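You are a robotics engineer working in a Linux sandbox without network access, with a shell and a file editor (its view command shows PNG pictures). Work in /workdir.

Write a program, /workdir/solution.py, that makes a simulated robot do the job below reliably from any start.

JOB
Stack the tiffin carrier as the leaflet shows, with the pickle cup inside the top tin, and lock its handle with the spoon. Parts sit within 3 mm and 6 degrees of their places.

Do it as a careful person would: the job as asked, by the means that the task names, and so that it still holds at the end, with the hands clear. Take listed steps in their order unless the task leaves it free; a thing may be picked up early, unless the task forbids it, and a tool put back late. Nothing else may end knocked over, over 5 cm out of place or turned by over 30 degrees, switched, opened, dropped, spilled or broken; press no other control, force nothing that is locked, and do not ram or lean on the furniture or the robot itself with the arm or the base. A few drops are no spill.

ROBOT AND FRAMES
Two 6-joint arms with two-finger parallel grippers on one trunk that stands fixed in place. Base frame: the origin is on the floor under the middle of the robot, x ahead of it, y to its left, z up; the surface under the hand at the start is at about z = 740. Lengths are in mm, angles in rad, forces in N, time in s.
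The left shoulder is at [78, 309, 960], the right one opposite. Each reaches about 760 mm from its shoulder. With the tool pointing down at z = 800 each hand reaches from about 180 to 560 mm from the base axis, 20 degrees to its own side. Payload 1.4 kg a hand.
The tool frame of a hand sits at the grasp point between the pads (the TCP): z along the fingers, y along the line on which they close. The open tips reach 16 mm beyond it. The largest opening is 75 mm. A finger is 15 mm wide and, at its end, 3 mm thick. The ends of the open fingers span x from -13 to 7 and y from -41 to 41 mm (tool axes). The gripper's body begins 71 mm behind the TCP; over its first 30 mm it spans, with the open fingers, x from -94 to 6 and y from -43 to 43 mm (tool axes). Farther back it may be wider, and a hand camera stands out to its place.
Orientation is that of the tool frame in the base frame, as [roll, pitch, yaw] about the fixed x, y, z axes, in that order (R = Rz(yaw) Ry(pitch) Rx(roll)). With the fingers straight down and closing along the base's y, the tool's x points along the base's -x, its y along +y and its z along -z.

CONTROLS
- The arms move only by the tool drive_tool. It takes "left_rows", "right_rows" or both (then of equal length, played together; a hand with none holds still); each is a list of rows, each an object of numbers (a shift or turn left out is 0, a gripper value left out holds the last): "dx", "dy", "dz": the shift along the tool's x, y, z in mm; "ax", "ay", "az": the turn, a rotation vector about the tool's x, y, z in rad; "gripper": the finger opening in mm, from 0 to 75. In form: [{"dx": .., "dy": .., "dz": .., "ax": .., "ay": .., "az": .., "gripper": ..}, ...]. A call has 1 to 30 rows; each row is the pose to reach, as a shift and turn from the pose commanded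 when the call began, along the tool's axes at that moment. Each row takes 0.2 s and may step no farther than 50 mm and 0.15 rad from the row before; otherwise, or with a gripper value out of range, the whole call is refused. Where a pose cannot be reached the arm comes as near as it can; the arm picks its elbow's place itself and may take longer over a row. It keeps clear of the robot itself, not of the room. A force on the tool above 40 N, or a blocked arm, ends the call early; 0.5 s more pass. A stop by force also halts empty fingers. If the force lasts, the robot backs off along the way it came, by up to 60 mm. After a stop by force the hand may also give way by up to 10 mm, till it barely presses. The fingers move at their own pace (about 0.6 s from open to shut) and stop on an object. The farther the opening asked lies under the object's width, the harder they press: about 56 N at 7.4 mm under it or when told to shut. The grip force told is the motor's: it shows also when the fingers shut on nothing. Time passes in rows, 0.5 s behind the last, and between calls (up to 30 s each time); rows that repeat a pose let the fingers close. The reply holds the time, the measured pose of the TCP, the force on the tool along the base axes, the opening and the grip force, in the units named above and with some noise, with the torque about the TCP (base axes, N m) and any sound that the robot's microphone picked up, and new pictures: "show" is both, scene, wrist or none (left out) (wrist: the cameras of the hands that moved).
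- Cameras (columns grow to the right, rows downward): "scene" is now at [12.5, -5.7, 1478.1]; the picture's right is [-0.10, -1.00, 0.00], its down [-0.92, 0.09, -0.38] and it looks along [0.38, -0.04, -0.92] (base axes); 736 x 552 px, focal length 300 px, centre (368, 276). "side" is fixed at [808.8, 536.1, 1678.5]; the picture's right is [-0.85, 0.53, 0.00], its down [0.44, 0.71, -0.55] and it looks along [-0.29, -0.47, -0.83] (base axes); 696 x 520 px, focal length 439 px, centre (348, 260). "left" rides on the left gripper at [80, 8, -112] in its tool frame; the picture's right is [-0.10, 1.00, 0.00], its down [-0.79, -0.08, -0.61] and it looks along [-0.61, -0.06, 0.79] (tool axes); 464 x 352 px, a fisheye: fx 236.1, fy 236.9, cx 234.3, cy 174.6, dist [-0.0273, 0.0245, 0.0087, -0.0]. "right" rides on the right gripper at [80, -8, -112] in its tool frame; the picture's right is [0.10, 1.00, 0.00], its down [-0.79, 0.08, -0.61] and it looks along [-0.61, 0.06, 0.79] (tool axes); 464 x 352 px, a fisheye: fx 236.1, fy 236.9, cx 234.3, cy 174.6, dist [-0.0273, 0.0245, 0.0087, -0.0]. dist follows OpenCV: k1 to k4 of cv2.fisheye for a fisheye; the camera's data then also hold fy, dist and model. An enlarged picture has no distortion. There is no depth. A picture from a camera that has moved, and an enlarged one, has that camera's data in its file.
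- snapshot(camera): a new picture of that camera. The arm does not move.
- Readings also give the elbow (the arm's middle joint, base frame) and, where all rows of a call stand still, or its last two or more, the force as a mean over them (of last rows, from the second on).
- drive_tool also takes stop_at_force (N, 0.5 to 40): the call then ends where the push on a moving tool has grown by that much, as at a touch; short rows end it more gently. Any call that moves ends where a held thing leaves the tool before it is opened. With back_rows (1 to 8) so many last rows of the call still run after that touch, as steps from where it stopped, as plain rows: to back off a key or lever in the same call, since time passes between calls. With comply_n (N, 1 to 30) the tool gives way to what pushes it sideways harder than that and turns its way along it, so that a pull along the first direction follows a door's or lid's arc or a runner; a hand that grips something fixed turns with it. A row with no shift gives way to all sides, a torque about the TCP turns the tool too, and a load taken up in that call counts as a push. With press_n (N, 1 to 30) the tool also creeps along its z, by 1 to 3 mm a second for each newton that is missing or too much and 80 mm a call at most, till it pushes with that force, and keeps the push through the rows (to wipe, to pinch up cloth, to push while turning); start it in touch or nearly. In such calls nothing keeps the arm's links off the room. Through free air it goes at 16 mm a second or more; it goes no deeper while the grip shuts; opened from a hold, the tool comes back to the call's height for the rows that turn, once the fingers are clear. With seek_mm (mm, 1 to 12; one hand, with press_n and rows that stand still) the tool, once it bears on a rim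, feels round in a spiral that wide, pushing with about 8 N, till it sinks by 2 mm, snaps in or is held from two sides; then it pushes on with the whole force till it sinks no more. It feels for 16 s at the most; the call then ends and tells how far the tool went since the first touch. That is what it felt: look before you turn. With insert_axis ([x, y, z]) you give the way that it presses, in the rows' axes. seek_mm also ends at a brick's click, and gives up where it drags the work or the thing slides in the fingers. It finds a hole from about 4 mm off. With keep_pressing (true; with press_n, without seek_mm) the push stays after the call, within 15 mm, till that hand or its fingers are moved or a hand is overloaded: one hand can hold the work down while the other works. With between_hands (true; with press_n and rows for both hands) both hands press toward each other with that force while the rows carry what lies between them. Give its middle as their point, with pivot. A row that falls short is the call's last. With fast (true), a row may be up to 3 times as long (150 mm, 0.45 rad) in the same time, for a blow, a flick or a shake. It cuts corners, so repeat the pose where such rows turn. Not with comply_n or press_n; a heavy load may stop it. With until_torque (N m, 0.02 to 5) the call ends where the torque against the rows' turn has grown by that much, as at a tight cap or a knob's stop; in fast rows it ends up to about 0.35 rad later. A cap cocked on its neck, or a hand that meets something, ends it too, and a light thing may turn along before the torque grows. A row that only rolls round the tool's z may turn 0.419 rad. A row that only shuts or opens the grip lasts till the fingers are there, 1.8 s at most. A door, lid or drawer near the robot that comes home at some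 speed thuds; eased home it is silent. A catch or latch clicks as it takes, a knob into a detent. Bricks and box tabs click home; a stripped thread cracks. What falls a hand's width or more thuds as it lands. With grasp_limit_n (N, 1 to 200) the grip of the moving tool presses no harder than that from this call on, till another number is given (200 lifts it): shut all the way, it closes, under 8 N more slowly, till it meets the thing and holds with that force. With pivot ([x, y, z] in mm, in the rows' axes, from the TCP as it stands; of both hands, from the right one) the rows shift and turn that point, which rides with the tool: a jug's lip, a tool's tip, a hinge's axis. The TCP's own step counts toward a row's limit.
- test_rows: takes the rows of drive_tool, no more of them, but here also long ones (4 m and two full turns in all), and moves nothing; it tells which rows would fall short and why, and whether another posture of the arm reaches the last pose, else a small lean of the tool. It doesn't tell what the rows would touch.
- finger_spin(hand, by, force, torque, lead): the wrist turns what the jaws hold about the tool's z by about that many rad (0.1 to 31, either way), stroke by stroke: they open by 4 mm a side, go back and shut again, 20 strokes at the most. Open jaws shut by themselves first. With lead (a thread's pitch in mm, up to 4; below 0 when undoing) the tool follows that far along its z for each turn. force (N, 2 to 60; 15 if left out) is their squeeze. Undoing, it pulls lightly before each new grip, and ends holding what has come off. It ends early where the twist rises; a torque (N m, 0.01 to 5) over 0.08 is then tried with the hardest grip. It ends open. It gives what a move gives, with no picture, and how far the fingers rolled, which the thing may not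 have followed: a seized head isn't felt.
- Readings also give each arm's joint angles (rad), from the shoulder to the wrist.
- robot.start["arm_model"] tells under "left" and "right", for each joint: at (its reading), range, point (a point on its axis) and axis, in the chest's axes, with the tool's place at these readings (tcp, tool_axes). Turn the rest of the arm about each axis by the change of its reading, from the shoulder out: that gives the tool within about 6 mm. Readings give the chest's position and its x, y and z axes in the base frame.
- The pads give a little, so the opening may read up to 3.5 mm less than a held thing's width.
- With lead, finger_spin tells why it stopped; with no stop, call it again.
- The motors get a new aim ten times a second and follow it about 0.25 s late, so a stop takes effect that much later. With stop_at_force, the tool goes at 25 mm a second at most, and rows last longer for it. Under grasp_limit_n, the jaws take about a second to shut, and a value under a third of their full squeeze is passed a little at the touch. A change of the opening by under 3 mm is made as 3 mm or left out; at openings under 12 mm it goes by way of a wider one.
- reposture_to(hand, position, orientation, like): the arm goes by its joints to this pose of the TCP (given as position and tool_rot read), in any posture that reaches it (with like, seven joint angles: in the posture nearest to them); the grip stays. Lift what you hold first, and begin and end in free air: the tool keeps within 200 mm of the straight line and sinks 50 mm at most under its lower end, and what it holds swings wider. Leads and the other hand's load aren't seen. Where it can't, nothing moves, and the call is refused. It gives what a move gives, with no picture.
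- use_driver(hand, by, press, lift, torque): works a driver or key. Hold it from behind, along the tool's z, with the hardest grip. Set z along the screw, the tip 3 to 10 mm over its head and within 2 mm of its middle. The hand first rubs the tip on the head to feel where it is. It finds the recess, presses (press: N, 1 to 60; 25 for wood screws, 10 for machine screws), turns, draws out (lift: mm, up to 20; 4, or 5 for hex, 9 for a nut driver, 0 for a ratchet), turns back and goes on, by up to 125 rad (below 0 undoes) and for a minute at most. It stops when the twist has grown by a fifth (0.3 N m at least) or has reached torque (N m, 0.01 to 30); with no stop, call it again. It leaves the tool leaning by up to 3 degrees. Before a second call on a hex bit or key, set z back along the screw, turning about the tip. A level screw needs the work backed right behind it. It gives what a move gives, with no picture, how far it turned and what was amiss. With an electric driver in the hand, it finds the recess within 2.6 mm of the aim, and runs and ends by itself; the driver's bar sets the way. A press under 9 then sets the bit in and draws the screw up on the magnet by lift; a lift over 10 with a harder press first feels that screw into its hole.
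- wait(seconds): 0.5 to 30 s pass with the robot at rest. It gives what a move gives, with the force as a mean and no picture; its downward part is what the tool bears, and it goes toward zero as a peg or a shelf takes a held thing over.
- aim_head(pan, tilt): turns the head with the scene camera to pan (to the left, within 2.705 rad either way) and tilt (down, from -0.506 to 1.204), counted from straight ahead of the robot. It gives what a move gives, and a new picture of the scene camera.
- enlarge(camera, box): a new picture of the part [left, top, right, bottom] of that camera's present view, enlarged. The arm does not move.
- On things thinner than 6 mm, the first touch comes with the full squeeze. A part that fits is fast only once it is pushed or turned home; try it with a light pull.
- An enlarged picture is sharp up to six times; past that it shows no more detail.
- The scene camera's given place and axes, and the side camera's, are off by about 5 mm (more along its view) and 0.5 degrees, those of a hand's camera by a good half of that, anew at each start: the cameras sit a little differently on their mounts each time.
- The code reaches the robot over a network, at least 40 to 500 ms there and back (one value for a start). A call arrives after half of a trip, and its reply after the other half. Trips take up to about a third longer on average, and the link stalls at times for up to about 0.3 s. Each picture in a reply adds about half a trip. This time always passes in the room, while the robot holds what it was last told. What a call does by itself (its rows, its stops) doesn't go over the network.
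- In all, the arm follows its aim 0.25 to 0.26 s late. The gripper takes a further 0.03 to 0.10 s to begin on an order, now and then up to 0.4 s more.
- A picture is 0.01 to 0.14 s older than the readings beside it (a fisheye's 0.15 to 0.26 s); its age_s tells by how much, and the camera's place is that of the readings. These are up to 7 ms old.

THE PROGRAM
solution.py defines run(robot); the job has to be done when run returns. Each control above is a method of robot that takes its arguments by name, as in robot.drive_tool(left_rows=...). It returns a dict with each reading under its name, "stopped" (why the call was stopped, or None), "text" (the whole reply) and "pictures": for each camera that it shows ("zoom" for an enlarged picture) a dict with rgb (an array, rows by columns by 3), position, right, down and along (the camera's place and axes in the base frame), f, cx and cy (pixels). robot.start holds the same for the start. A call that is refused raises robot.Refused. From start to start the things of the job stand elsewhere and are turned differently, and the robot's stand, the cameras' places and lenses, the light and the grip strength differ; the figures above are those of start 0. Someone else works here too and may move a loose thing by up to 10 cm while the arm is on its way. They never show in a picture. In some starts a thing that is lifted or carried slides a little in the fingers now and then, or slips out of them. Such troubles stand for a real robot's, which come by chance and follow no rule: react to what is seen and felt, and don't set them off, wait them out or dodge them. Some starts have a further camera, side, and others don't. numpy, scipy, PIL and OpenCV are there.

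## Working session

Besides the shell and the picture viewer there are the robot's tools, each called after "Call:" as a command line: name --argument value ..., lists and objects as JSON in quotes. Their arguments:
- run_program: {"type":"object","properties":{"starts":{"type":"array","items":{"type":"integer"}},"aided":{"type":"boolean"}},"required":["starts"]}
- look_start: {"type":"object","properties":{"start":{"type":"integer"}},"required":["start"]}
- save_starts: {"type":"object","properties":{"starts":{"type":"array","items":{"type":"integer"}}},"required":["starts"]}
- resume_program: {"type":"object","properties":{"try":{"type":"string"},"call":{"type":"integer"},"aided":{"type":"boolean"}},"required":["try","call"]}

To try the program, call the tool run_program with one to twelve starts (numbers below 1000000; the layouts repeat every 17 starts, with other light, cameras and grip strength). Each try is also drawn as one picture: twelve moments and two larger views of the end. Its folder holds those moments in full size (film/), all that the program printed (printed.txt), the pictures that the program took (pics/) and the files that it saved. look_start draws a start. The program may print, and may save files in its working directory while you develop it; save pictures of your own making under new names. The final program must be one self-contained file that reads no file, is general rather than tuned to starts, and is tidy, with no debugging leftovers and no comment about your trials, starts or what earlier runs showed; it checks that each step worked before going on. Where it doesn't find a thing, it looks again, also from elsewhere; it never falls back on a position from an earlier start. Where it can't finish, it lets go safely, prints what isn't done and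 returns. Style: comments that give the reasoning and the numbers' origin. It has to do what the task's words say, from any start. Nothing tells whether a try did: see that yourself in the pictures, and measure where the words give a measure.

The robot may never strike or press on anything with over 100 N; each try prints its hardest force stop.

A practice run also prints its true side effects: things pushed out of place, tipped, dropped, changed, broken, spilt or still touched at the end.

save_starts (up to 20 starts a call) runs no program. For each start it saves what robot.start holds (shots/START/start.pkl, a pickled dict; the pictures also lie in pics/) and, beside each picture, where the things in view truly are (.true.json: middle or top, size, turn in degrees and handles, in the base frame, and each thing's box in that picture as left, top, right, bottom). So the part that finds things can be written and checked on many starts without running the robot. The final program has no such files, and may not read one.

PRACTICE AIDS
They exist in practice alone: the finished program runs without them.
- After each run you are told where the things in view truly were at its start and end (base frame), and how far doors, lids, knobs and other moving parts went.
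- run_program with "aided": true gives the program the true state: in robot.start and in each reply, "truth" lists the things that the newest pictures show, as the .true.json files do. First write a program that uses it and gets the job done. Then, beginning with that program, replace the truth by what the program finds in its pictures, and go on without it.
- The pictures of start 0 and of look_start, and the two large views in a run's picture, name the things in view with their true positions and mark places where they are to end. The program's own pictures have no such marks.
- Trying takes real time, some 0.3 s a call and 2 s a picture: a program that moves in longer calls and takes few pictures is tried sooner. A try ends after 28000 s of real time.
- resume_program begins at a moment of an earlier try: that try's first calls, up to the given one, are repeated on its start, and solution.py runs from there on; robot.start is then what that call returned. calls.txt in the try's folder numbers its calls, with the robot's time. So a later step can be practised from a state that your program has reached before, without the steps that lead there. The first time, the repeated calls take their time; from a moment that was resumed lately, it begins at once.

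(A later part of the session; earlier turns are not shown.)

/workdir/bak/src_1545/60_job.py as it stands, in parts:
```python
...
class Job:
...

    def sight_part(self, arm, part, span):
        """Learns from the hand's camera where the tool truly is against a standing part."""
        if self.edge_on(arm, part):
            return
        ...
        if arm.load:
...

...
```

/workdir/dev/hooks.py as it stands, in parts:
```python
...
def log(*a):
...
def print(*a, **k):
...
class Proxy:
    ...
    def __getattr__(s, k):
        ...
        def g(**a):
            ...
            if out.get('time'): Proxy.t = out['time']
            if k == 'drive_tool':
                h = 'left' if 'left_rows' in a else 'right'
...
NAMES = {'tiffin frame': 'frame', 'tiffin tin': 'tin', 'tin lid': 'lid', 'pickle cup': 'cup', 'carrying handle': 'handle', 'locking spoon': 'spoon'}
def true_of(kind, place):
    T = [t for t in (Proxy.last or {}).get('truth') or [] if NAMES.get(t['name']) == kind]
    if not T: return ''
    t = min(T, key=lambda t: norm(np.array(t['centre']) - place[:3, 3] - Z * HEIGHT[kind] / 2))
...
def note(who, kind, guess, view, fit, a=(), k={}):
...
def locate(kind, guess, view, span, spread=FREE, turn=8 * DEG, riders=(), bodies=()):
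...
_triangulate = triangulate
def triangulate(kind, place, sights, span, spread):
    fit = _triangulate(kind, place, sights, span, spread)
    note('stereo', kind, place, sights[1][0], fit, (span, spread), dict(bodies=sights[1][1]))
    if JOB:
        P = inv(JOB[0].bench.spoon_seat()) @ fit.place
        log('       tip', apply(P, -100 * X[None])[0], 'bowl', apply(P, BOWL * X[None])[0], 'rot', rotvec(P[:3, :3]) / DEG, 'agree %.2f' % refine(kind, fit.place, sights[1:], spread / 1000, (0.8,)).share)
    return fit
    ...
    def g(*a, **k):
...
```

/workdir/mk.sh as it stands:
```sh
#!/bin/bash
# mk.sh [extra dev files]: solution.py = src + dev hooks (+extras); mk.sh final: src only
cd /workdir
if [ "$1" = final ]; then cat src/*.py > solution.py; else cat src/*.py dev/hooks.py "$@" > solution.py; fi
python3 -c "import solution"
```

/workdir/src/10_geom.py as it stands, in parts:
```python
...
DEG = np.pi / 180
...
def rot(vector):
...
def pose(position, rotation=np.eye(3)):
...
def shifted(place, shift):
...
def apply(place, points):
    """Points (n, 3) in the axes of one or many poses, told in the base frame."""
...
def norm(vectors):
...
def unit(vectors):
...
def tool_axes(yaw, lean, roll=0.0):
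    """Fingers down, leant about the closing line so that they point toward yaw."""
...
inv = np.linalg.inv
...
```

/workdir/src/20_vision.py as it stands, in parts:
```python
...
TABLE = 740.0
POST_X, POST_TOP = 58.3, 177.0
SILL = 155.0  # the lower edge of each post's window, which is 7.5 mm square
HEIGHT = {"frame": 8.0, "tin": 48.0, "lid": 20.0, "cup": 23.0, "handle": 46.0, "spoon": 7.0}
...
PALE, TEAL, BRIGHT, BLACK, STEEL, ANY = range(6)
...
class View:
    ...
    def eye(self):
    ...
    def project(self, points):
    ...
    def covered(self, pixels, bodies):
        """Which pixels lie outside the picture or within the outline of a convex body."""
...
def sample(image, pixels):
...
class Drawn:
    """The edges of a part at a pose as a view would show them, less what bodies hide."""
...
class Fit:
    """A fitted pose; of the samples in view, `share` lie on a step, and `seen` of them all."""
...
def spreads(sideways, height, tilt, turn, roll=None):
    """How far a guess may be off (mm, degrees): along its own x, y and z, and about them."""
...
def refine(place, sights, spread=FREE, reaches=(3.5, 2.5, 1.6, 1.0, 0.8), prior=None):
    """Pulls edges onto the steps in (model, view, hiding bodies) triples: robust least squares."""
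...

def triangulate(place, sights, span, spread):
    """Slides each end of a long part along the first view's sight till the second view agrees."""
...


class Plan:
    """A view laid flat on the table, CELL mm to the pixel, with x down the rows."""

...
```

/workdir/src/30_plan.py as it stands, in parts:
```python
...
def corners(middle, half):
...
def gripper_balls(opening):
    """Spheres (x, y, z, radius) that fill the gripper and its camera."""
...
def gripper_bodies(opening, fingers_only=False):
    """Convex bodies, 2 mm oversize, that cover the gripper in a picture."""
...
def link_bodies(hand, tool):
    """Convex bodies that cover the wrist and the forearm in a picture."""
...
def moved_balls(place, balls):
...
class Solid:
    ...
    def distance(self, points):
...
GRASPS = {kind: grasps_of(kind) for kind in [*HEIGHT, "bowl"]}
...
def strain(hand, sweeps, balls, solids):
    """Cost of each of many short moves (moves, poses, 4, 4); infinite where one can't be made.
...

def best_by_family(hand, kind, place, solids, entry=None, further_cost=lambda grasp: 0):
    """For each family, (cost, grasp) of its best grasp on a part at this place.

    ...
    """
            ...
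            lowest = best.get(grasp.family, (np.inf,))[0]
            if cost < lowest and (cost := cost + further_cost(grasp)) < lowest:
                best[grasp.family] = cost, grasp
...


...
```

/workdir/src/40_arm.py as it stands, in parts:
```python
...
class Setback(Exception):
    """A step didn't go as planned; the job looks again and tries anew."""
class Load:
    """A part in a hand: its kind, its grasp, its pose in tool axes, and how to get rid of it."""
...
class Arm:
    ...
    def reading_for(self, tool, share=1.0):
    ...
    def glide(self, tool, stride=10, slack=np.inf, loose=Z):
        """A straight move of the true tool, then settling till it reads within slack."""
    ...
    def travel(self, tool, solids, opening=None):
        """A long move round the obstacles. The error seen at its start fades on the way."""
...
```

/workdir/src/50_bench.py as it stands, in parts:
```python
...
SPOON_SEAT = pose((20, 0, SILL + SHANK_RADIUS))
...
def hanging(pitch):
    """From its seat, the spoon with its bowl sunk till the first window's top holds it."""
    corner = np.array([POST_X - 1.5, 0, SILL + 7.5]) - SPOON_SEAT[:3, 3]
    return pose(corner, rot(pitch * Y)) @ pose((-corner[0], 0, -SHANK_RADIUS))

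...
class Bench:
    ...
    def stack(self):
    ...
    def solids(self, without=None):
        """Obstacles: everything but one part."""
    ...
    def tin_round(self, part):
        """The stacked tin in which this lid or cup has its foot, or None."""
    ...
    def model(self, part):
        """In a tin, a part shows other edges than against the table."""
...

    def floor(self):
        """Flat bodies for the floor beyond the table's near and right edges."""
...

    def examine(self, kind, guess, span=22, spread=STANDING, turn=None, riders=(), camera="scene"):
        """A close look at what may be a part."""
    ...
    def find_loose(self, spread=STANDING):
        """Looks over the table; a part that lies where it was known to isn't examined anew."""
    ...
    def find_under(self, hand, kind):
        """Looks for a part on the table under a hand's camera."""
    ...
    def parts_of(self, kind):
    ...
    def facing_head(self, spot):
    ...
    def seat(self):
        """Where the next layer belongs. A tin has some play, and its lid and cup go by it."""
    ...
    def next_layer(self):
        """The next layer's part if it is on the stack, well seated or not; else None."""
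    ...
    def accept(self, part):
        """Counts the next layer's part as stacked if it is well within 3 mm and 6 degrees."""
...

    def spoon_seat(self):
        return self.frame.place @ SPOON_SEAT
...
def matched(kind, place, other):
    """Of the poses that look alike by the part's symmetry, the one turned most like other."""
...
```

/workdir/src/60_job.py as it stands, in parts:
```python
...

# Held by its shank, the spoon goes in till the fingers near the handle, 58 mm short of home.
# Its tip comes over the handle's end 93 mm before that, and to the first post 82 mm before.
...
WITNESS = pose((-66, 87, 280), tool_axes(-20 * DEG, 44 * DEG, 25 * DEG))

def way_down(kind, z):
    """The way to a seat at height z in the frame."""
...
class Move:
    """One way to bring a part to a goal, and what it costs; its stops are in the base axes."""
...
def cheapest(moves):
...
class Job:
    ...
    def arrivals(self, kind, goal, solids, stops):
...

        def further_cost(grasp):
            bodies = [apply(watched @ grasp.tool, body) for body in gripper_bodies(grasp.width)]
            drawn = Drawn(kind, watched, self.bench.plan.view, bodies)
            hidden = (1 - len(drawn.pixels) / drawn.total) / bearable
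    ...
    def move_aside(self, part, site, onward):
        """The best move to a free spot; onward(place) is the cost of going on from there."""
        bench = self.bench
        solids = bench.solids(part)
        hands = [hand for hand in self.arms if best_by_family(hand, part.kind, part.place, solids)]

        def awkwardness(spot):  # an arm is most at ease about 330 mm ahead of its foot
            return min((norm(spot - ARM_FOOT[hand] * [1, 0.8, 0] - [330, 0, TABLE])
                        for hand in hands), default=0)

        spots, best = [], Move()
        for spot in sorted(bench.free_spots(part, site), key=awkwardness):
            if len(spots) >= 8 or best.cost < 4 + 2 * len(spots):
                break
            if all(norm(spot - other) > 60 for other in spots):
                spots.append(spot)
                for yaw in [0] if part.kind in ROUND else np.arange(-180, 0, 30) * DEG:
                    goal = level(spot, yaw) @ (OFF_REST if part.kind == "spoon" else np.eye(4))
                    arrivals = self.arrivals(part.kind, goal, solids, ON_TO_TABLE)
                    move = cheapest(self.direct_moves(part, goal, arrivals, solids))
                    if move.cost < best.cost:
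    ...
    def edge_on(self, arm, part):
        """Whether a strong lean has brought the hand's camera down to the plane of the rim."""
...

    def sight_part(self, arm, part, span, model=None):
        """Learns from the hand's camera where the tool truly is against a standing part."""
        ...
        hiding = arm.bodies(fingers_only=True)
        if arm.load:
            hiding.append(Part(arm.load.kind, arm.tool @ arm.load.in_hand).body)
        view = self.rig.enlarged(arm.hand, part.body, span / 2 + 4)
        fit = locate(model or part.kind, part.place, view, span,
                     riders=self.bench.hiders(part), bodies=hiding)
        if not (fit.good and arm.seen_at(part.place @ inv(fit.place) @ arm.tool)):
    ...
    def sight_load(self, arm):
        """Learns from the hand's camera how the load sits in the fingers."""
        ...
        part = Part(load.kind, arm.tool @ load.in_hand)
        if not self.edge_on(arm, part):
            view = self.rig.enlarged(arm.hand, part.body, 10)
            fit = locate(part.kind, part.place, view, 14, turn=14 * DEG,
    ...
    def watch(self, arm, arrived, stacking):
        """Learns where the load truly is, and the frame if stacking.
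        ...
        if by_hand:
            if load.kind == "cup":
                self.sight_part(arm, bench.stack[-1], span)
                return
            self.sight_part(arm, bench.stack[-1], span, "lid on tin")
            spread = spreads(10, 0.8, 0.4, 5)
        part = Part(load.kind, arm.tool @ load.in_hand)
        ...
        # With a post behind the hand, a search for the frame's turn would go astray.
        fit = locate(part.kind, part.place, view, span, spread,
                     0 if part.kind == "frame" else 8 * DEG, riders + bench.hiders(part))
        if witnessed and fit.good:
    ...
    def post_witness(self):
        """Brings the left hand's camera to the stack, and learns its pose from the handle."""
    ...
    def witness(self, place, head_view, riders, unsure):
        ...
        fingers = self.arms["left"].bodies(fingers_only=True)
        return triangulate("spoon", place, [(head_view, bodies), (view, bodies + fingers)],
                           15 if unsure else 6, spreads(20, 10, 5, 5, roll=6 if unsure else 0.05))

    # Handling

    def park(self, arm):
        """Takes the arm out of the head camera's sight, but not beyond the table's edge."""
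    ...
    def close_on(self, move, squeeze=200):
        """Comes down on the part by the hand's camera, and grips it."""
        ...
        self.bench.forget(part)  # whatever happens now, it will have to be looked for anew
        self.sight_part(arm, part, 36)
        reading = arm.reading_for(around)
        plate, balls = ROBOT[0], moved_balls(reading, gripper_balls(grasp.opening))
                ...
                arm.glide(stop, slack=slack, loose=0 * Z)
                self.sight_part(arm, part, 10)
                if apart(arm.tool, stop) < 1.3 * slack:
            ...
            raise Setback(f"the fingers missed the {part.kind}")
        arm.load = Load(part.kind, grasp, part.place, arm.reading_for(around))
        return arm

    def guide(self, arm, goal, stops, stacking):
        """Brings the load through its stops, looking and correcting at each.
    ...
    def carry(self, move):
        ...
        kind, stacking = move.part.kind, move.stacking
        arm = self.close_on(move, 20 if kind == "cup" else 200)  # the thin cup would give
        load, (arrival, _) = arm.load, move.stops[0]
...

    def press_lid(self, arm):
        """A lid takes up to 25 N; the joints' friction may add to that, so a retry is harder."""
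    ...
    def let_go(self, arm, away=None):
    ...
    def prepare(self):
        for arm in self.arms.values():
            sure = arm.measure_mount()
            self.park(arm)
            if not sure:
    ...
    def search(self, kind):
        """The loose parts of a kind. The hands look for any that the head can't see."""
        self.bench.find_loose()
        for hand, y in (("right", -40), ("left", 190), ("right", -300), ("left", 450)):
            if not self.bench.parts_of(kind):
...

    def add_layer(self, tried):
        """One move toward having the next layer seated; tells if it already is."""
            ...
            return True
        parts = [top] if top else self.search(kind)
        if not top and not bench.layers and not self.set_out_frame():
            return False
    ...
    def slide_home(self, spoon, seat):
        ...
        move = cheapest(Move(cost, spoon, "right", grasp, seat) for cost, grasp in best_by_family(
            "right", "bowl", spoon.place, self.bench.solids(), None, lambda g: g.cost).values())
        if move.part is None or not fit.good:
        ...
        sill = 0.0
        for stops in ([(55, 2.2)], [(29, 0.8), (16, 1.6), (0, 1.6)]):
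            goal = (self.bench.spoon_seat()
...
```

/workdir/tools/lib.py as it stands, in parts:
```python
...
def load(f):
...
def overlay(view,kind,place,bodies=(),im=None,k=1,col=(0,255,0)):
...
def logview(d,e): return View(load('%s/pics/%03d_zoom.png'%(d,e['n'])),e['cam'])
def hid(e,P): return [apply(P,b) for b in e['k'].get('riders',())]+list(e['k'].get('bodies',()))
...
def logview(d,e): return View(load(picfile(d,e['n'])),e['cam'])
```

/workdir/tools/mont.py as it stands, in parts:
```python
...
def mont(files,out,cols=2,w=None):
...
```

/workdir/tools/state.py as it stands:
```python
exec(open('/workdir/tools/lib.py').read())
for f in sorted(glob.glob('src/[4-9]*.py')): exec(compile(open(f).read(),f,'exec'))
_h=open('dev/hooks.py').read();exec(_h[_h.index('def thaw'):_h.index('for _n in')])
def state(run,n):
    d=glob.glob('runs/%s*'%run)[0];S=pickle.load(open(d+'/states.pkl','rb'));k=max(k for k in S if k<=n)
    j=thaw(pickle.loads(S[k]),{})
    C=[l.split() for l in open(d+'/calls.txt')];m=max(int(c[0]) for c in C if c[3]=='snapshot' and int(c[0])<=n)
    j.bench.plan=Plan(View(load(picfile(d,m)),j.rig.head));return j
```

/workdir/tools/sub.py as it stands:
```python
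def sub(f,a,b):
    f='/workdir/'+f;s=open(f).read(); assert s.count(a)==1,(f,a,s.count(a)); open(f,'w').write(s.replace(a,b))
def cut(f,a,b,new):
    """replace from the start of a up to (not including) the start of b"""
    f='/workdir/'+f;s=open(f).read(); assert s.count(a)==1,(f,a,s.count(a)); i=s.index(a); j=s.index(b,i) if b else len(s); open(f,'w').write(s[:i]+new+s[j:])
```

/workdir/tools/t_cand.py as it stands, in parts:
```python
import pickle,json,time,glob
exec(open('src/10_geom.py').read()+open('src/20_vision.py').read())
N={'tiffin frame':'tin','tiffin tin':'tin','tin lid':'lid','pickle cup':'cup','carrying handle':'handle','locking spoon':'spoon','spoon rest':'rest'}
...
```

```bash
cd /workdir && python3 - <<'E'
exec(open('tools/sub.py').read())
G,V,P,A,B,J=['src/'+f+'.py' for f in('10_geom','20_vision','30_plan','40_arm','50_bench','60_job')]
cut(B,'    def floor(self):','    def examine','')
cut(V,'def triangulate','class Plan','''def shank_shown(places, view, bodies):
    """For each pose of the spoon, how many mm of its shank are greyer than both their sides."""
    points = apply(places, np.outer(np.arange(-96, 54, 5), X))
    across = unit(np.cross(points - view.eye, places[:, None, :3, 0]))
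    left, *middle, right = (sample(view.layers, view.project(points + side * across))[..., STEEL]
                            for side in (-3.8, -1.2, 0, 1.2, 3.8))
    ridge = np.max(middle, axis=0) - np.maximum(left, right)
    hidden = view.covered(view.project(points).reshape(-1, 2), bodies).reshape(ridge.shape)
    return 5 * np.sum(np.clip((ridge - 4) / 14, 0, 1) * ~hidden, axis=1)


def triangulate(place, sights, span, spread):
    """Slides each end of the spoon along the first view's sight till the second view agrees."""
    (_, first, _), (_, second, bodies) = sights
    sight = unit(place[:3, 3] - first.eye)
    hinge = unit(np.cross(sight, place[:3, 0])) / 100  # a mm at the spoon's ends
    steps = np.array(list(itertools.product(np.arange(-span, span + 1), repeat=2)))
    tries = np.array([pose(place[:3, 3] + depth * sight, rot(tip * hinge) @ place[:3, :3])
                      for depth, tip in steps])
    score = shank_shown(tries, second, bodies) * np.exp(-0.1 * (norm(steps * [1, 1.5]) / span) ** 2)
    fit = refine(tries[np.argmax(score)], sights, spread, (2.0, 1.4, 1.0, 0.8), prior=place)
    return fit if shank_shown(fit.place[None], second, bodies)[0] > 22 else Fit(place)


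''')
E
cat > tools/t_stereo.py <<'E'
exec(open('/workdir/tools/lib.py').read())
def cases(pat):
    for d in sorted(glob.glob('runs/'+pat)):
        if not os.path.exists(d+'/log.pkl'): continue
        L=pickle.load(open(d+'/log.pkl','rb'));prev=None
        for e in L:
            if e['who']=='watch' and e['kind']=='spoon': prev=e
            if e['who']=='stereo' and prev is not None and prev['n']==e['n']-1: yield d,prev,e
def sights_of(d,h,e): return [('spoon',logview(d,h),hid(h,h['fit'])),('spoon shank',logview(d,e),e['k']['bodies'])]
ims=[]
for pat in sys.argv[1:]:
  for d,h,e in cases(pat):
    S=sights_of(d,h,e);t=time.time();f=triangulate(e['guess'],S,*e['a']);t=time.time()-t
    T=[x for x in e['truth'] or [] if 'spoon' in x['name']]
    ends=np.array([-100*X,79*X])
    print(d[5:],e['n'],'%.2f shown %.0f'%(f.share,shank_shown(f.place[None],*S[1][1:])[0]),'new-old z tip,bowl',(apply(f.place,ends)-apply(e['fit'],ends))[:,2],'old %.2f'%e['share'],'z %.1f'%f.place[2,3],T and T[0]['centre'][2],'%.2fs'%t)
    ims.append(overlay(S[1][1],'spoon',f.place,S[1][2]))
mont(ims[::3],'view/a.png',4,380)
E
python3 tools/t_stereo.py 034_start9 034_start4 034_start0 033_start10 | cut -c1-120
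```

```text
034_start9 458 0.79 shown 45 new-old z tip,bowl [-7.2 -4.6] old 0.00 z 904.1 902.0 0.12s
034_start4 513 0.71 shown 90 new-old z tip,bowl [-0.  0.] old 0.65 z 907.3 906.0 0.11s
034_start4 519 0.78 shown 105 new-old z tip,bowl [ 0.1 -0.3] old 0.74 z 899.6 899.0 0.03s
034_start4 523 0.77 shown 85 new-old z tip,bowl [ 0.1 -0.2] old 0.72 z 898.1 897.0 0.03s
034_start4 528 0.79 shown 90 new-old z tip,bowl [ 0.1 -0.2] old 0.74 z 900.0 899.0 0.04s
034_start4 531 0.77 shown 85 new-old z tip,bowl [ 0.1 -0.1] old 0.74 z 898.6 898.0 0.03s
034_start4 535 0.79 shown 75 new-old z tip,bowl [ 0.2 -0.3] old 0.74 z 898.7 898.0 0.04s
034_start4 539 0.79 shown 60 new-old z tip,bowl [-0.2  0.3] old 0.72 z 899.6 898.0 0.04s
034_start4 542 0.80 shown 55 new-old z tip,bowl [-0.   0.1] old 0.72 z 899.5 898.0 0.04s
034_start4 546 0.77 shown 47 new-old z tip,bowl [-0.8  0.3] old 0.00 z 901.4 898.0 0.03s
034_start4 549 0.77 shown 49 new-old z tip,bowl [-1.  5.] old 0.68 z 901.2 898.0 0.10s
034_start4 552 0.00 shown 21 new-old z tip,bowl [-1.5  1.2] old 0.74 z 900.4 899.0 0.04s
034_start0 845 0.78 shown 85 new-old z tip,bowl [ 0.2 -0.7] old 0.64 z 903.2 902.0 0.10s
034_start0 851 0.84 shown 125 new-old z tip,bowl [ 0.3 -0.6] old 0.69 z 899.8 899.0 0.04s
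034_start0 855 0.84 shown 120 new-old z tip,bowl [ 0.1 -0.3] old 0.66 z 900.1 899.0 0.03s
034_start0 861 0.82 shown 100 new-old z tip,bowl [ 0.6 -0.9] old 0.66 z 897.0 896.0 0.03s
034_start0 864 0.84 shown 95 new-old z tip,bowl [ 0.6 -1.1] old 0.66 z 898.1 897.0 0.03s
034_start0 869 0.90 shown 100 new-old z tip,bowl [ 0.1 -0.1] old 0.70 z 897.4 896.0 0.03s
034_start0 872 0.91 shown 85 new-old z tip,bowl [ 0.5 -0.6] old 0.74 z 899.1 898.0 0.03s
034_start0 875 0.89 shown 74 new-old z tip,bowl [ 0.  -0.4] old 0.88 z 899.1 898.0 0.04s
034_start0 878 0.78 shown 68 new-old z tip,bowl [ 0.1 -0.3] old 0.73 z 898.7 898.0 0.04s
033_start10 532 0.81 shown 28 new-old z tip,bowl [ 0.  -0.3] old 0.72 z 901.6 902.0 0.11s
033_start10 538 0.90 shown 52 new-old z tip,bowl [ 0.1 -0.7] old 0.83 z 900.6 900.0 0.04s
033_start10 542 0.92 shown 70 new-old z tip,bowl [ 0.1 -0.7] old 0.84 z 900.1 900.0 0.04s
033_start10 548 0.97 shown 95 new-old z tip,bowl [ 0.2 -0.6] old 0.87 z 897.9 898.0 0.04s
033_start10 554 0.94 shown 79 new-old z tip,bowl [ 0.2 -0.5] old 0.86 z 899.0 898.0 0.03s
033_start10 557 0.95 shown 70 new-old z tip,bowl [ 0.1 -0.2] old 0.88 z 898.9 898.0 0.04s
033_start10 560 0.94 shown 58 new-old z tip,bowl [-0.  0.] old 0.91 z 898.5 898.0 0.03s
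033_start10 563 0.84 shown 56 new-old z tip,bowl [ 0.9 -0.4] old 0.85 z 897.8 897.0 0.04s
033_start10 589 0.60 shown 58 new-old z tip,bowl [ 0. -1.] old 0.69 z 893.4 892.0 0.03s
033_start10 594 0.87 shown 98 new-old z tip,bowl [ 0.3 -0.1] old 0.76 z 897.5 896.0 0.03s
033_start10 597 0.85 shown 95 new-old z tip,bowl [ 0. -0.] old 0.71 z 897.5 896.0 0.03s
033_start10 600 0.81 shown 97 new-old z tip,bowl [-0.  0.] old 0.70 z 897.6 896.0 0.03s
033_start10 606 0.90 shown 93 new-old z tip,bowl [ 0.2 -0.1] old 0.76 z 898.5 897.0 0.03s
033_start10 611 0.84 shown 92 new-old z tip,bowl [ 0.2 -0.4] old 0.76 z 898.0 897.0 0.03s
033_start10 614 0.79 shown 81 new-old z tip,bowl [ 0.2 -0.7] old 0.79 z 897.6 897.0 0.03s
033_start10 617 0.80 shown 82 new-old z tip,bowl [ 0.9 -2.2] old 0.77 z 897.7 897.0 0.03s
033_start10 622 0.78 shown 82 new-old z tip,bowl [ 1.2 -2.5] old 0.75 z 897.4 897.0 0.03s
```

View /workdir/view/a.png

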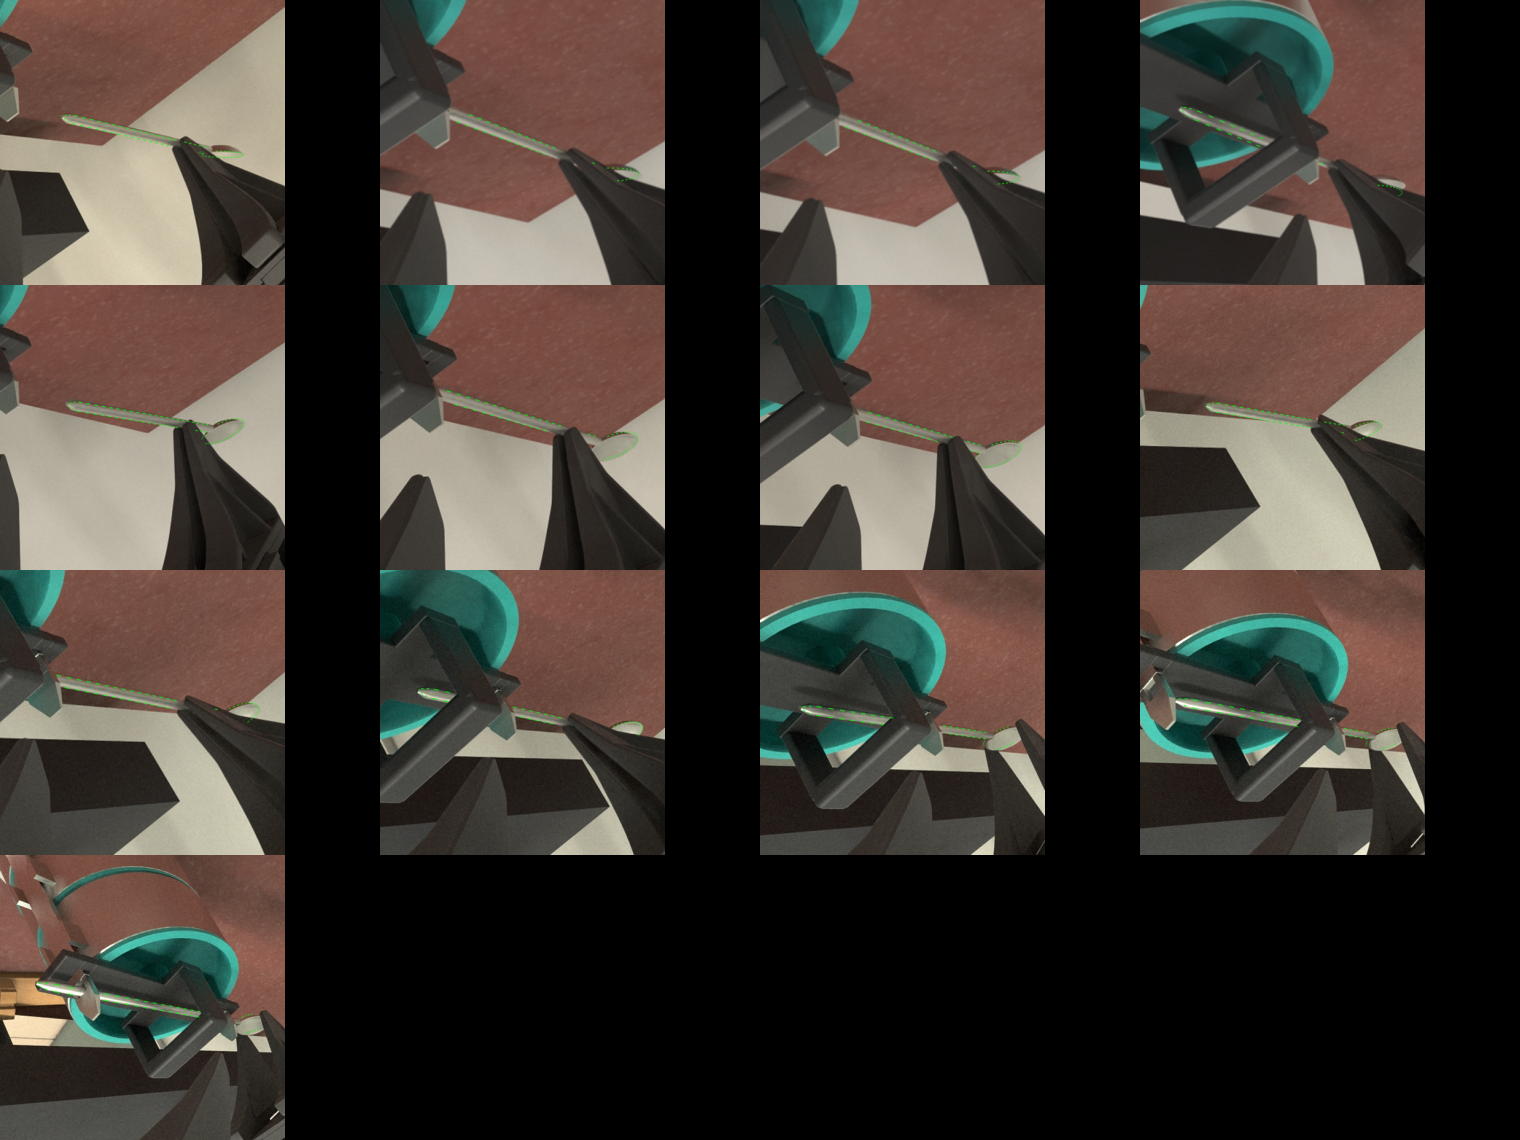

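```bash
cd /workdir && cat > tools/t_wit.py <<'E'
exec(open('/workdir/tools/state.py').read())
j=state('034_start4',494);b=j.bench;mount=j.arms['left'].mount;head=b.plan.view
print('now cam',(WITNESS@mount)[:3,3])
rng=np.random.default_rng(0);N=60000
cam=rng.uniform((-200,10,260),(60,140,420),(N,3));ang=rng.uniform((-90,-20,-40),(120,80,50),(N,3))
R=np.array([tool_axes(*(a*DEG)) for a in ang]);T=np.tile(np.eye(4),(N,1,1));T[:,:3,:3]=R;T[:,:3,3]=cam-R@mount[:3,3]
path=np.array([(x,0,158) for x in range(-70,181,25)],float);pts=np.vstack([path,corners((0,0,170),(9,32,22))[1::2]])
loc=apply(inv(T@mount),pts);th=np.arctan2(norm(loc[...,:2]),loc[...,2]);o=unit(loc[...,:2])*th[...,None]
ok=(np.abs(o[...,0])<.72).all(1)&(o[...,1]>-.62).all(1)&(o[...,1]<-.10).all(1)
a=np.arctan2(cam[:,1],cam[:,2]-158)/DEG;ok&=(a>10)&(a<34)
print(ok.sum());T,cam,ang,a=T[ok],cam[ok],ang[ok],a[ok]
right=[SPOON_SEAT@pose((49,0,0))@rot4@g.tool for g in GRASPS['spoon'][1::7] for rot4 in [np.eye(4)]]+[SPOON_SEAT@g.tool for g in GRASPS['bowl'][::5]]
RB=np.vstack([moved_balls(t,gripper_balls(20)[-40:]) for t in right])[::2]
gb=gripper_balls(75)[::2]
gap=np.array([(norm(apply(t,gb[:,:3])[:,None]-RB[:,:3])-gb[:,3:]-RB[:,3]).min() for t in T]);ok=gap>30;print(ok.sum());T,cam,ang,a,gap=T[ok],cam[ok],ang[ok],a[ok],gap[ok]
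C=[]
sites=[(340,0),(380,-40),(380,40),(420,0),(366,-100),(470,0),(380,100),(280,0),(450,-70)]
for x,y in sites:
    b.frame.place=F=b.facing_head(np.array([x,y,TABLE]))
    c=strain('left',(F@T)[:,None],gripper_balls(75)+[0,0,0,15],b.solids())
    need=head.project(apply(F,np.vstack([path+[0,12,12],[(-58,0,190),(58,0,190)]])))
    for i in np.nonzero(c<99)[0]:
        t=F@T[i]
        if head.covered(need,[apply(t,q) for q in gripper_bodies(75)]+link_bodies('left',t)).any(): c[i]=np.inf
    C.append(c)
C=np.array(C).T;print((C<99).sum(0))
s=np.minimum(C[:,:4],20).sum(1)+.3*np.minimum(C[:,4:],8).sum(1)
for i in np.argsort(s)[:14]: print(np.rint(T[i,:3,3]),np.rint(ang[i]),'cam',np.rint(cam[i]),'a %.0f gap %.0f'%(a[i],gap[i]),C[i])
E
python3 tools/t_wit.py | cut -c1-170
```

```text
now cam [-197.9  128.5  305. ]
537
374
[79 61 78 57 38 37 82 84 27]
[-54.  49. 311.] [ 1. 46. 38.] cam [-192.   39.  330.] a 13 gap 42 [0. 0. 0. 0. 0. 0. 0. 0. 0.]
[-62.  43. 318.] [-20.  36.  40.] cam [-195.   65.  355.] a 18 gap 61 [0.  0.  0.  0.  0.  0.1 0.  0.  0.2]
[-52.  29. 332.] [-19.  45.  37.] cam [-186.   66.  352.] a 19 gap 62 [0.  0.  0.  0.  0.1 0.1 0.  0.  0.5]
[-58.  42. 300.] [-14.  55.  28.] cam [-193.   79.  302.] a 29 gap 52 [0.  0.  0.  0.  0.1 0.1 0.  0.  1.3]
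[-48.  19. 317.] [-26.  44.  43.] cam [-178.   69.  338.] a 21 gap 50 [0.  0.1 0.1 0.1 0.2 0.3 0.1 0.  0.4]
[-54. -14. 301.] [-34.  30.  26.] cam [-172.   39.  356.] a 11 gap 66 [0.  0.1 0.  0.2 0.4 0.5 0.  0.  1.9]
[-59.  35. 248.] [ 3. 49.  3.] cam [-199.   32.  261.] a 17 gap 34 [0.  0.  0.  0.  0.2 0.3 0.  0.  3.6]
[-72.  10. 256.] [-24.  53.  38.] cam [-199.   68.  262.] a 33 gap 63 [0.1 0.3 0.2 0.4 0.7 0.8 0.3 0.1 1. ]
[-59.  15. 282.] [-14.  45.  38.] cam [-196.   40.  302.] a 15 gap 43 [ 0.  0.  0.  0.  0.  0.  0. inf  0.]
[-54.  28. 314.] [-16.  36.  38.] cam [-188.   42.  351.] a 12 gap 50 [0.  0.  0.  0.  0.  0.  0.  inf 0.1]
[-54.  21. 262.] [-7. 47. 20.] cam [-193.   37.  280.] a 17 gap 35 [0.  0.  0.  0.  0.  0.  0.  inf 0.2]
[-44.  31. 298.] [-35.  29.  32.] cam [-164.   81.  351.] a 23 gap 46 [0.1 0.2 0.1 0.3 0.7 0.9 0.1 0.  4.6]
[-51.  70. 324.] [-14.  42.  34.] cam [-187.   90.  353.] a 25 gap 56 [0.  0.  0.  0.  0.3 0.5 0.  0.  inf]
[-36.  39. 323.] [-24.  27.  38.] cam [-165.   57.  377.] a 15 gap 47 [0.  0.  0.  0.  0.1 0.1 0.  inf 0.8]
```

```bash
cd /workdir && python3 - <<'E'
exec(open('tools/sub.py').read())
G,V,P,A,B,J=['src/'+f+'.py' for f in('10_geom','20_vision','30_plan','40_arm','50_bench','60_job')]
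cut(J,'# Held by its shank','def way_down','''# Held by its shank, the spoon goes in till the fingers near the handle, 49 mm short of home.
# Its tip comes over the handle's end 102 mm before that, and to the first post 91 mm before.
THREADED = pose((49, 0, 1.2))  # from its seat, in the middle of the window
THREADING = [(149 * X + 6 * Z, np.inf), (110 * X + 2 * Z, 1.0), (95 * X, 0.7), (84 * X, 1.3),
             (65 * X, 1.8), (33 * X, 2.5), (0 * X, 2.5)]
# In the frame's axes, where the left hand looks on meanwhile: so that it hides nothing from the
# head, and sees the shank against the table, from 50 degrees further round.
WITNESS = pose((-62, 43, 318), tool_axes(-20 * DEG, 36 * DEG, 40 * DEG))
CUP_SQUEEZE = 20  # N; the thin cup would give under the full grip


''')
sub(J,'''        def further_cost(grasp):
            bodies = [apply(watched @ grasp.tool, body) for body in gripper_bodies(grasp.width)]
            drawn = Drawn(kind, watched, self.bench.plan.view, bodies)''','''        def further_cost(hand, grasp):
            tool = watched @ grasp.tool
            bodies = [apply(tool, body) for body in gripper_bodies(grasp.width)]
            drawn = Drawn(kind, watched, self.bench.plan.view, bodies + link_bodies(hand, tool))''')
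sub(P,'further_cost=lambda grasp: 0):','further_cost=lambda *_: 0):')
sub(P,'cost + further_cost(grasp))','cost + further_cost(hand, grasp))')
sub(J,'None, lambda g: g.cost)','None, lambda _, g: g.cost)')
sub(J,'def sight_part(self, arm, part, span, model=None):','def sight_part(self, arm, part, span):')
sub(J,'locate(model or part.kind, part.place, view, span,\n','locate(self.bench.model(part), part.place, view, span,\n')
sub(J,'''        if not self.edge_on(arm, part):
            view''','''        # The cup's rim shows well only against the table, so it is taken to sit as it was gripped.
        if part.kind != "cup" and not self.edge_on(arm, part):
            view''')
sub(J,'''            if load.kind == "cup":
                self.sight_part(arm, bench.stack[-1], span)
                return
            self.sight_part(arm, bench.stack[-1], span, "lid on tin")
''','''            self.sight_part(arm, bench.stack[-1], span)
            if load.kind == "cup":
                return
''')
sub(J,'''        fit = locate(part.kind, part.place, view, span, spread,
                     0 if part.kind == "frame" else 8 * DEG,''','''        fit = locate(bench.model(part), part.place, view, span, spread,
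                     0 if part.kind == "frame" else 9 * DEG,''')
cut(J,'''        return triangulate("spoon"''','''    # Handling''','''        sights = [("spoon", head_view, bodies), ("spoon shank", view, bodies + fingers)]
        return triangulate(place, sights, 16 if unsure else 6,
                           spreads(20, 10, 5, 5, roll=6 if unsure else 0.05))

''')
sub(J,'''        self.sight_part(arm, part, 36)
        reading''','''        landmark = part.kind == "cup" and self.bench.tin_round(part) or part
        self.sight_part(arm, landmark, 36)
        reading''')
sub(J,'self.sight_part(arm, part, 10)','self.sight_part(arm, landmark, 10)')
sub(J,'''        arm.load = Load(part.kind, grasp, part.place, arm.reading_for(around))
''','''        arm.load = Load(part.kind, grasp, part.place, arm.reading_for(around))
        # What the tool was off its mark stays, save along the line on which the fingers close.
        arm.load.in_hand = shifted(arm.load.in_hand, (inv(arm.tool) @ around)[:3, 3] * [1, 0, 1])
''')
cut(J,'''        arm = self.close_on(move, 20 if kind''','''    def press_lid''','''        arm = self.close_on(move, CUP_SQUEEZE if kind == "cup" else 200)
        arm.glide(shifted(arm.tool, move.lift))
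        self.sight_load(arm)
        outside = shifted(move.goal, move.stops[0][0]) @ inv(arm.load.in_hand)
        arm.travel(outside, self.bench.solids(move.part))
        if kind == "spoon" and stacking:
            self.thread(arm, move, outside)
            return
        self.watch(arm, True, stacking)
        self.lower(arm, self.guide(arm, move.goal, move.stops[1:], stacking))
        if stacking and kind == "lid":
            self.press_lid(arm)
        self.let_go(arm, outside)
        if not stacking:
            move.part.place = move.goal
            if kind != "frame":
                self.bench.loose.append(move.part)

    def lower(self, arm, goal):
        """Sets the load down; the soft arm's aim goes a little further, so that it surely stands."""
        arm.glide(shifted(goal, -2.5 * Z) @ inv(arm.load.in_hand), stride=4)

    def thread(self, arm, move, outside):
        """Puts the spoon through the first window, and tips it till it all but hangs there."""
        self.post_witness()
        self.watch(arm, True, False)
        # By the head alone, the tip may be some millimetres nearer to the handle than it seems.
        before = move.stops[1][0] + 6 * move.goal[:3, 0]
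        arm.glide(shifted(move.goal, before) @ inv(arm.load.in_hand))
        arm.load.way_out = outside
        self.watch(arm, True, True)
        self.guide(arm, move.goal, move.stops[1:], True)
        window = self.bench.frame.place @ pose((POST_X, 0, SILL + WINDOW / 2))
        arm.load.origin = None
        arm.glide(window @ pose(0 * Z, rot(12 * DEG * Y)) @ inv(window) @ arm.tool, 7)
        self.let_go(arm)

    def centre_cup(self, cup):
        """Shifts the cup to the middle of its tin, just off the floor."""
        goal, solids = matched("cup", self.bench.seat(), cup.place), self.bench.solids()

        def further_cost(hand, grasp):
            return grasp.cost + strain(hand, (goal @ grasp.tool @ grasp.way_in)[None],
                                       gripper_balls(grasp.opening), solids)[0]

        move = cheapest(
            Move(cost + 1.5 * self.tried.count(("cup", hand, family)), cup, hand, grasp)
            for hand in self.arms for family, (cost, grasp)
            in best_by_family(hand, "cup", cup.place, solids, None, further_cost).items())
        if move.part is None:
            raise Setback("the fingers have no room round the cup")
        arm = self.close_on(move, CUP_SQUEEZE)
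        arm.glide(shifted(arm.tool, 6 * Z))
        self.lower(arm, self.guide(arm, goal, [(5 * Z, 0.7)], True))
        self.let_go(arm, shifted(arm.tool, 80 * Z))

''')
sub(V,'''SILL = 155.0  # the lower edge of each post's window, which is 7.5 mm square''','''SILL, WINDOW = 155.0, 7.5  # the lower edge and the side of each post's square window''')
sub(B,'SILL + 7.5','SILL + WINDOW')
cut(J,'''        self.bench.find_loose()
        for hand, y''','''    def add_layer''','''        bench = self.bench
        bench.find_loose()
        for hand, y in (("right", -40), ("left", 190), ("right", -300), ("left", 450)):
            if not bench.parts_of(kind):
                arm = self.arms[hand]
                arm.travel(pose((255, y, 985), tool_axes(0, -10 * DEG)), bench.solids(), 75)
                # The readings leave the camera some degrees off; a known part tells by how much.
                known = [part for part in bench.loose + (bench.stack[-1:] or [bench.frame])
                         if part.kind != "cup"]
                for part in sorted(known, key=lambda part: part.distance(arm.tool))[:3]:
                    with contextlib.suppress(Setback):
                        self.sight_part(arm, part, 36)
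                        break
                bench.find_under(hand, kind)
                self.park(arm)
        return bench.parts_of(kind)

''')
sub(J,'''        parts = [top] if top else self.search(kind)
''','''        if top and kind == "cup":
            self.centre_cup(top)
            return False
        if tried and not top and bench.cup_has_slid():
            return False
        parts = [top] if top else self.search(kind)
''')
sub(B,'''    def spoon_seat(self):''','''    def cup_has_slid(self):
        """If the cup is on top, looks whether it is still in place; if not, it is next again."""
        if not self.layers or self.layers[-1].kind != "cup":
            return False
        self.layers.pop()
        cup = self.next_layer()
        return not (cup and self.accept(cup))

    def spoon_seat(self):''')
sub(J,'[(55, 2.2)]','[(47, 2.2)]')
sub(J,'''        for arm in self.arms.values():
            load = arm.load
            if load and (load.origin''','''        arms = sorted(self.arms.values(), key=lambda arm: bool(arm.load))
        for arm in arms:
            load = arm.load
            if load and (load.origin''')
sub(J,'''            if arm.load:
                tool = load.origin''','''            if arm.load:
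                self.park(arms[0])
                tool = load.origin''')
sub('dev/hooks.py','''def triangulate(kind, place, sights, span, spread):
    fit = _triangulate(kind, place, sights, span, spread)
    note('stereo', kind, place, sights[1][0], fit, (span, spread), dict(bodies=sights[1][1]))''','''def triangulate(place, sights, span, spread):
    fit = _triangulate(place, sights, span, spread)
    note('stereo', 'spoon', place, sights[1][1], fit, (span, spread), dict(bodies=sights[1][2]))''')
sub('dev/hooks.py',"'agree %.2f' % refine(kind, fit.place, sights[1:], spread / 1000, (0.8,)).share","'shown %.0f' % shank_shown(fit.place[None], *sights[1][1:])[0]")
sub('dev/hooks.py','''def true_of(kind, place):
''','''def true_of(kind, place):
    kind = kind.split()[0]
''')
sub('dev/hooks.py','''            if k == 'drive_tool':''','''            if k == 'reposture_to': log('   reposture', Proxy.n, np.array(a['position']), out[a['hand'] + '_position'], out['stopped'])
            if k == 'drive_tool':''')
E
./mk.sh; cat tools/plan_all.sh tools/t_plan.py; nproc
```

```text
#!/bin/bash
cd /workdir; (python3 tools/t_plan.py 0 1 2 3 4 5 6 7 8 2>&1 | tail -9 > /tmp/a1 &  python3 tools/t_plan.py 9 10 11 12 13 14 15 16 2>&1 | tail -8 > /tmp/a2; wait); cat /tmp/a1 /tmp/a2
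exec(open('/workdir/tools/lib.py').read())
for f in sorted(glob.glob('src/[4-9]*.py')): exec(compile(open(f).read(),f,'exec'))
N={'tiffin frame':'frame','tiffin tin':'tin','tin lid':'lid','pickle cup':'cup','carrying handle':'handle','locking spoon':'spoon'}
class FR:
    def __init__(s,p): s.p=p;s.head=camera_place(p);s.arms={'left':None,'right':None}
    def overview(s): return View(s.p,s.head)
def mkjob(i):
    s=pickle.load(open(f'shots/{i}/start.pkl','rb'));T=json.load(open(f'shots/{i}/pics/000_scene.true.json'))['things']
    j=Job.__new__(Job);j.tried=[];j.rig=FR(s['pictures']['scene']);j.arms=j.rig.arms;b=j.bench=Bench(j.rig)
    for f in glob.glob(f'shots/{i}/pics/*.true.json')+glob.glob(f'shots/{i+17}/pics/*.true.json'):
        for t in json.load(open(f))['things']:
            k=N.get(t['name'])
            if k:
                p=Part(k,level((*t['centre'][:2],740),t['yaw']*DEG)@(ON_REST if k=='spoon' else np.eye(4)))
                if k=='frame': b.frame=p;p.place=matched(k,p.place,b.facing_head(p.place[:3,3]))
                elif all(q.distance(p.place)>5 for q in b.loose): b.loose.append(p)
    b.note_rest()
    for near,_,r,l in b.plan.tall_things(b.table):
        if near>560 and l-r>380 and l>200: b.fixtures.append(block(near,2000,r,l,TABLE,TABLE+280))
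    return j
def parkpose(j,h):
    side=np.sign(ARM_FOOT[h][1]);sw=side*np.arcsin(np.clip((abs(j.bench.table[3 if side>0 else 2])-335)/304,.2,.9))
    return pose(ARM_FOOT[h]+rot(Z*sw)@(200,0,30),tool_axes(sw,0))
def show(j,m):
    b=j.bench;g=m.grasp;P=parkpose(j,m.hand);T=m.part.place@g.tool;B=gripper_balls(g.opening);G=shifted(m.goal,m.stops[0][0])@g.tool
    r=[route(m.hand,P,T@g.way_in[0],B,b.solids()),route(m.hand,shifted(T,Z*30),G,np.vstack([B,moved_balls(inv(g.tool),part_balls(m.part.kind))]),b.solids(m.part)),route(m.hand,G,P,B,b.solids())]
    return '%s%s:%s%d/%.0f%s'%(m.part.kind[:3]+('(r%d,%d)'%(np.arctan2(-g.tool[2,1],-g.tool[1,1])/DEG,np.arctan2(m.goal[2,1],m.goal[2,2])/DEG) if m.part.kind=='spoon' else ''),'' if m.stacking or m.part.kind=='frame' and norm(m.goal[:3,3]-j.site[:3,3])<1 else '>(%d,%d)'%tuple(m.goal[:2,3]),m.hand[0].upper(),round(g.family[1]/DEG),m.cost,''.join('!%d'%n for n,x in enumerate(r) if x is None))
if __name__=='__main__':
  for i in map(int,sys.argv[1:]):
    t=time.time();j=mkjob(i);b=j.bench;j.site=j.choose_site();o=[]
    def carry(m):
        o.append(show(j,m));b.forget(m.part)
        if m.stacking and m.part.kind=='spoon': raise Setback('')
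        if m.stacking: b.layers.append(Part(m.part.kind,inv(b.frame.place)@b.seat()))
        elif m.part is b.frame: m.part.place=matched('frame',m.goal,b.facing_head(m.goal[:3,3]))
        else: m.part.place=m.goal;b.loose.append(m.part)
    j.carry=carry;b.find_loose=lambda:None
    fs=b.free_spots;b.free_spots=lambda p,k:[s for s in fs(p,k) if all(q is p or q.distance(pose(s))>140 for q in b.loose if q.kind!='spoon')]
    try:
        while len(o)<20: (j.add_layer if len(b.layers)<8 else j.lock)(False)
    except Setback as e: o.append(str(e))
    print(i,j.site[:2,3],' '.join(o),'%.0fs'%(time.time()-t),flush=True)
2
```

```bash
cd /workdir && time tools/plan_all.sh | cut -c1-210
```

```text
0 [410.   0.] han>(354,-418):R10/0 fra:L40/3 tin:L50/5 lid:L20/4 tin>(330,302):L20/8 tin:L50/5 lid:R20/4 tin:R50/9 cup:L20/3 lid:R30/3 han:R30/4 spo(r7,-7):R20/2  16s
1 [370.   0.] han>(378,-418):R20/1 fra:L30/1 tin:L40/3 lid:L20/3 tin:L40/3 lid:R20/3 tin:R30/4 cup:L20/3 lid:R20/3 han:R20/4 spo(r-29,22):R20/3  16s
2 [340. -50.] lid>(354,278):L20/1 fra:L20/0 tin:R20/5 lid:R10/3 tin:L50/5 lid:L20/4 tin:L30/1 cup:L20/3 lid:L30/4 han:L20/5 spo(r0,0):R20/2  12s
3 [350.  30.] han>(306,-394):R10/1 fra:L30/1 tin:L20/2 lid:L10/3 tin:L20/2 lid:R20/3 tin:R40/3 cup:L20/3 lid:R30/3 han:R30/6 spo(r-7,7):R20/2  12s
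4 [380.   0.] han>(330,566):L0/0 fra:R20/0 tin:L40/3 lid:R20/3 tin:L40/3 lid:L20/3 tin:R30/1 cup:L20/3 lid:R20/4 han:L30/4 spo(r-29,22):R20/3  12s
5 [400.   0.] lid>(450,-394):R20/0 han>(402,494):L10/0 fra:L30/1 tin:L20/7 lid:R20/3 tin:L50/5 lid:R20/3 tin>(522,-346):R50/8 tin:R30/1 cup:L20/3 lid:L30/3 han:L30/4 spo(r0,0):R20/2  17s
6 [380.   0.] han>(330,-586):R0/0 fra:R20/0 tin:L40/4 lid:R20/3 tin:L20/5 lid:L20/3 tin:R20/2 cup:R30/3 lid:R30/3 han:R30/4 spo(r-29,22):R10/6  11s
7 [400.   0.] han>(378,-394):R30/2 fra:L30/1 tin:R50/4 lid:L20/3 tin:L50/5 lid:R20/3 tin:L30/2 cup:L20/3 lid:R30/3 han:R30/4 spo(r7,-7):R20/2  11s
8 [350.   0.] lid>(330,-250):R10/1 fra:L20/1 tin:L40/4 lid:R10/3 tin:L40/3 lid:R20/3 tin:R30/4 cup:L20/3 lid:L20/3 han:R20/6 spo(r-37,22):R30/6  16s
9 [390.   0.] lid>(378,-250):R10/0 fra:L20/0 tin:L50/5 lid:R20/3 tin:L50/5 lid:L20/4 tin:L40/4 cup:L20/3 lid:R38/4 han:R30/7 spo(r-29,22):R20/3  11s
10 [370.   0.] han>(450,350):L0/0 fra:L20/0 tin:L40/4 lid:R20/3 tin:L20/5 lid:R20/3 tin>(402,-466):R30/5 tin:R30/1 cup:L20/3 lid:L20/3 han:L20/4 spo(r-29,22):R30/3  19s
11 [350.   0.] lid>(354,-370):R10/0 fra:L30/1 tin:L40/3 lid:R10/3 tin>(546,-81):R30/6 tin:R40/2 lid:R20/3 tin:L30/2 cup:L20/3 lid:L20/3 han:L20/3 spo(r-7,7):R20/2  18s
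12 [350.   0.] fra:L20/0 tin:L40/3 lid:R10/3 tin:L40/3 lid:R20/3 tin:L40/2 cup:L20/3 lid:L20/3 han:L30/6 spo(r-29,22):R20/3  11s
13 [370.   0.] han>(498,446):L10/1 fra:R30/1 tin:R40/3 lid:R20/3 tin:L30/4 lid:R20/3 tin:L20/2 cup:L20/3 lid:L20/3 han:L20/4 spo(r-37,22):R20/5  12s
14 [400.   0.] lid>(378,-394):R10/0 han>(570,470):L30/1 fra:L20/2 tin:R40/5 lid:R20/3 tin:L50/6 lid:R20/3 tin:L30/3 cup:L20/3 lid:L30/3 han:L30/4 spo(r0,0):R20/2  21s
15 [380.   0.] han>(306,-322):R20/2 fra:L30/1 tin:R40/3 lid:R20/3 tin:L50/4 lid:R20/3 tin:L30/1 cup:L20/3 lid:R30/4 han:R30/4 spo(r-37,22):R10/8  12s
16 [380.   0.] han>(306,446):L0/0 fra:R30/1 tin:R40/4 lid:R20/3 tin:L40/5 lid:R20/3 tin:L30/3 cup:L20/3 lid:L30/3 han:L30/4 spo(r-29,22):R20/3  15s
real	2m2.776s
user	4m0.072s
sys	0m0.260s
```

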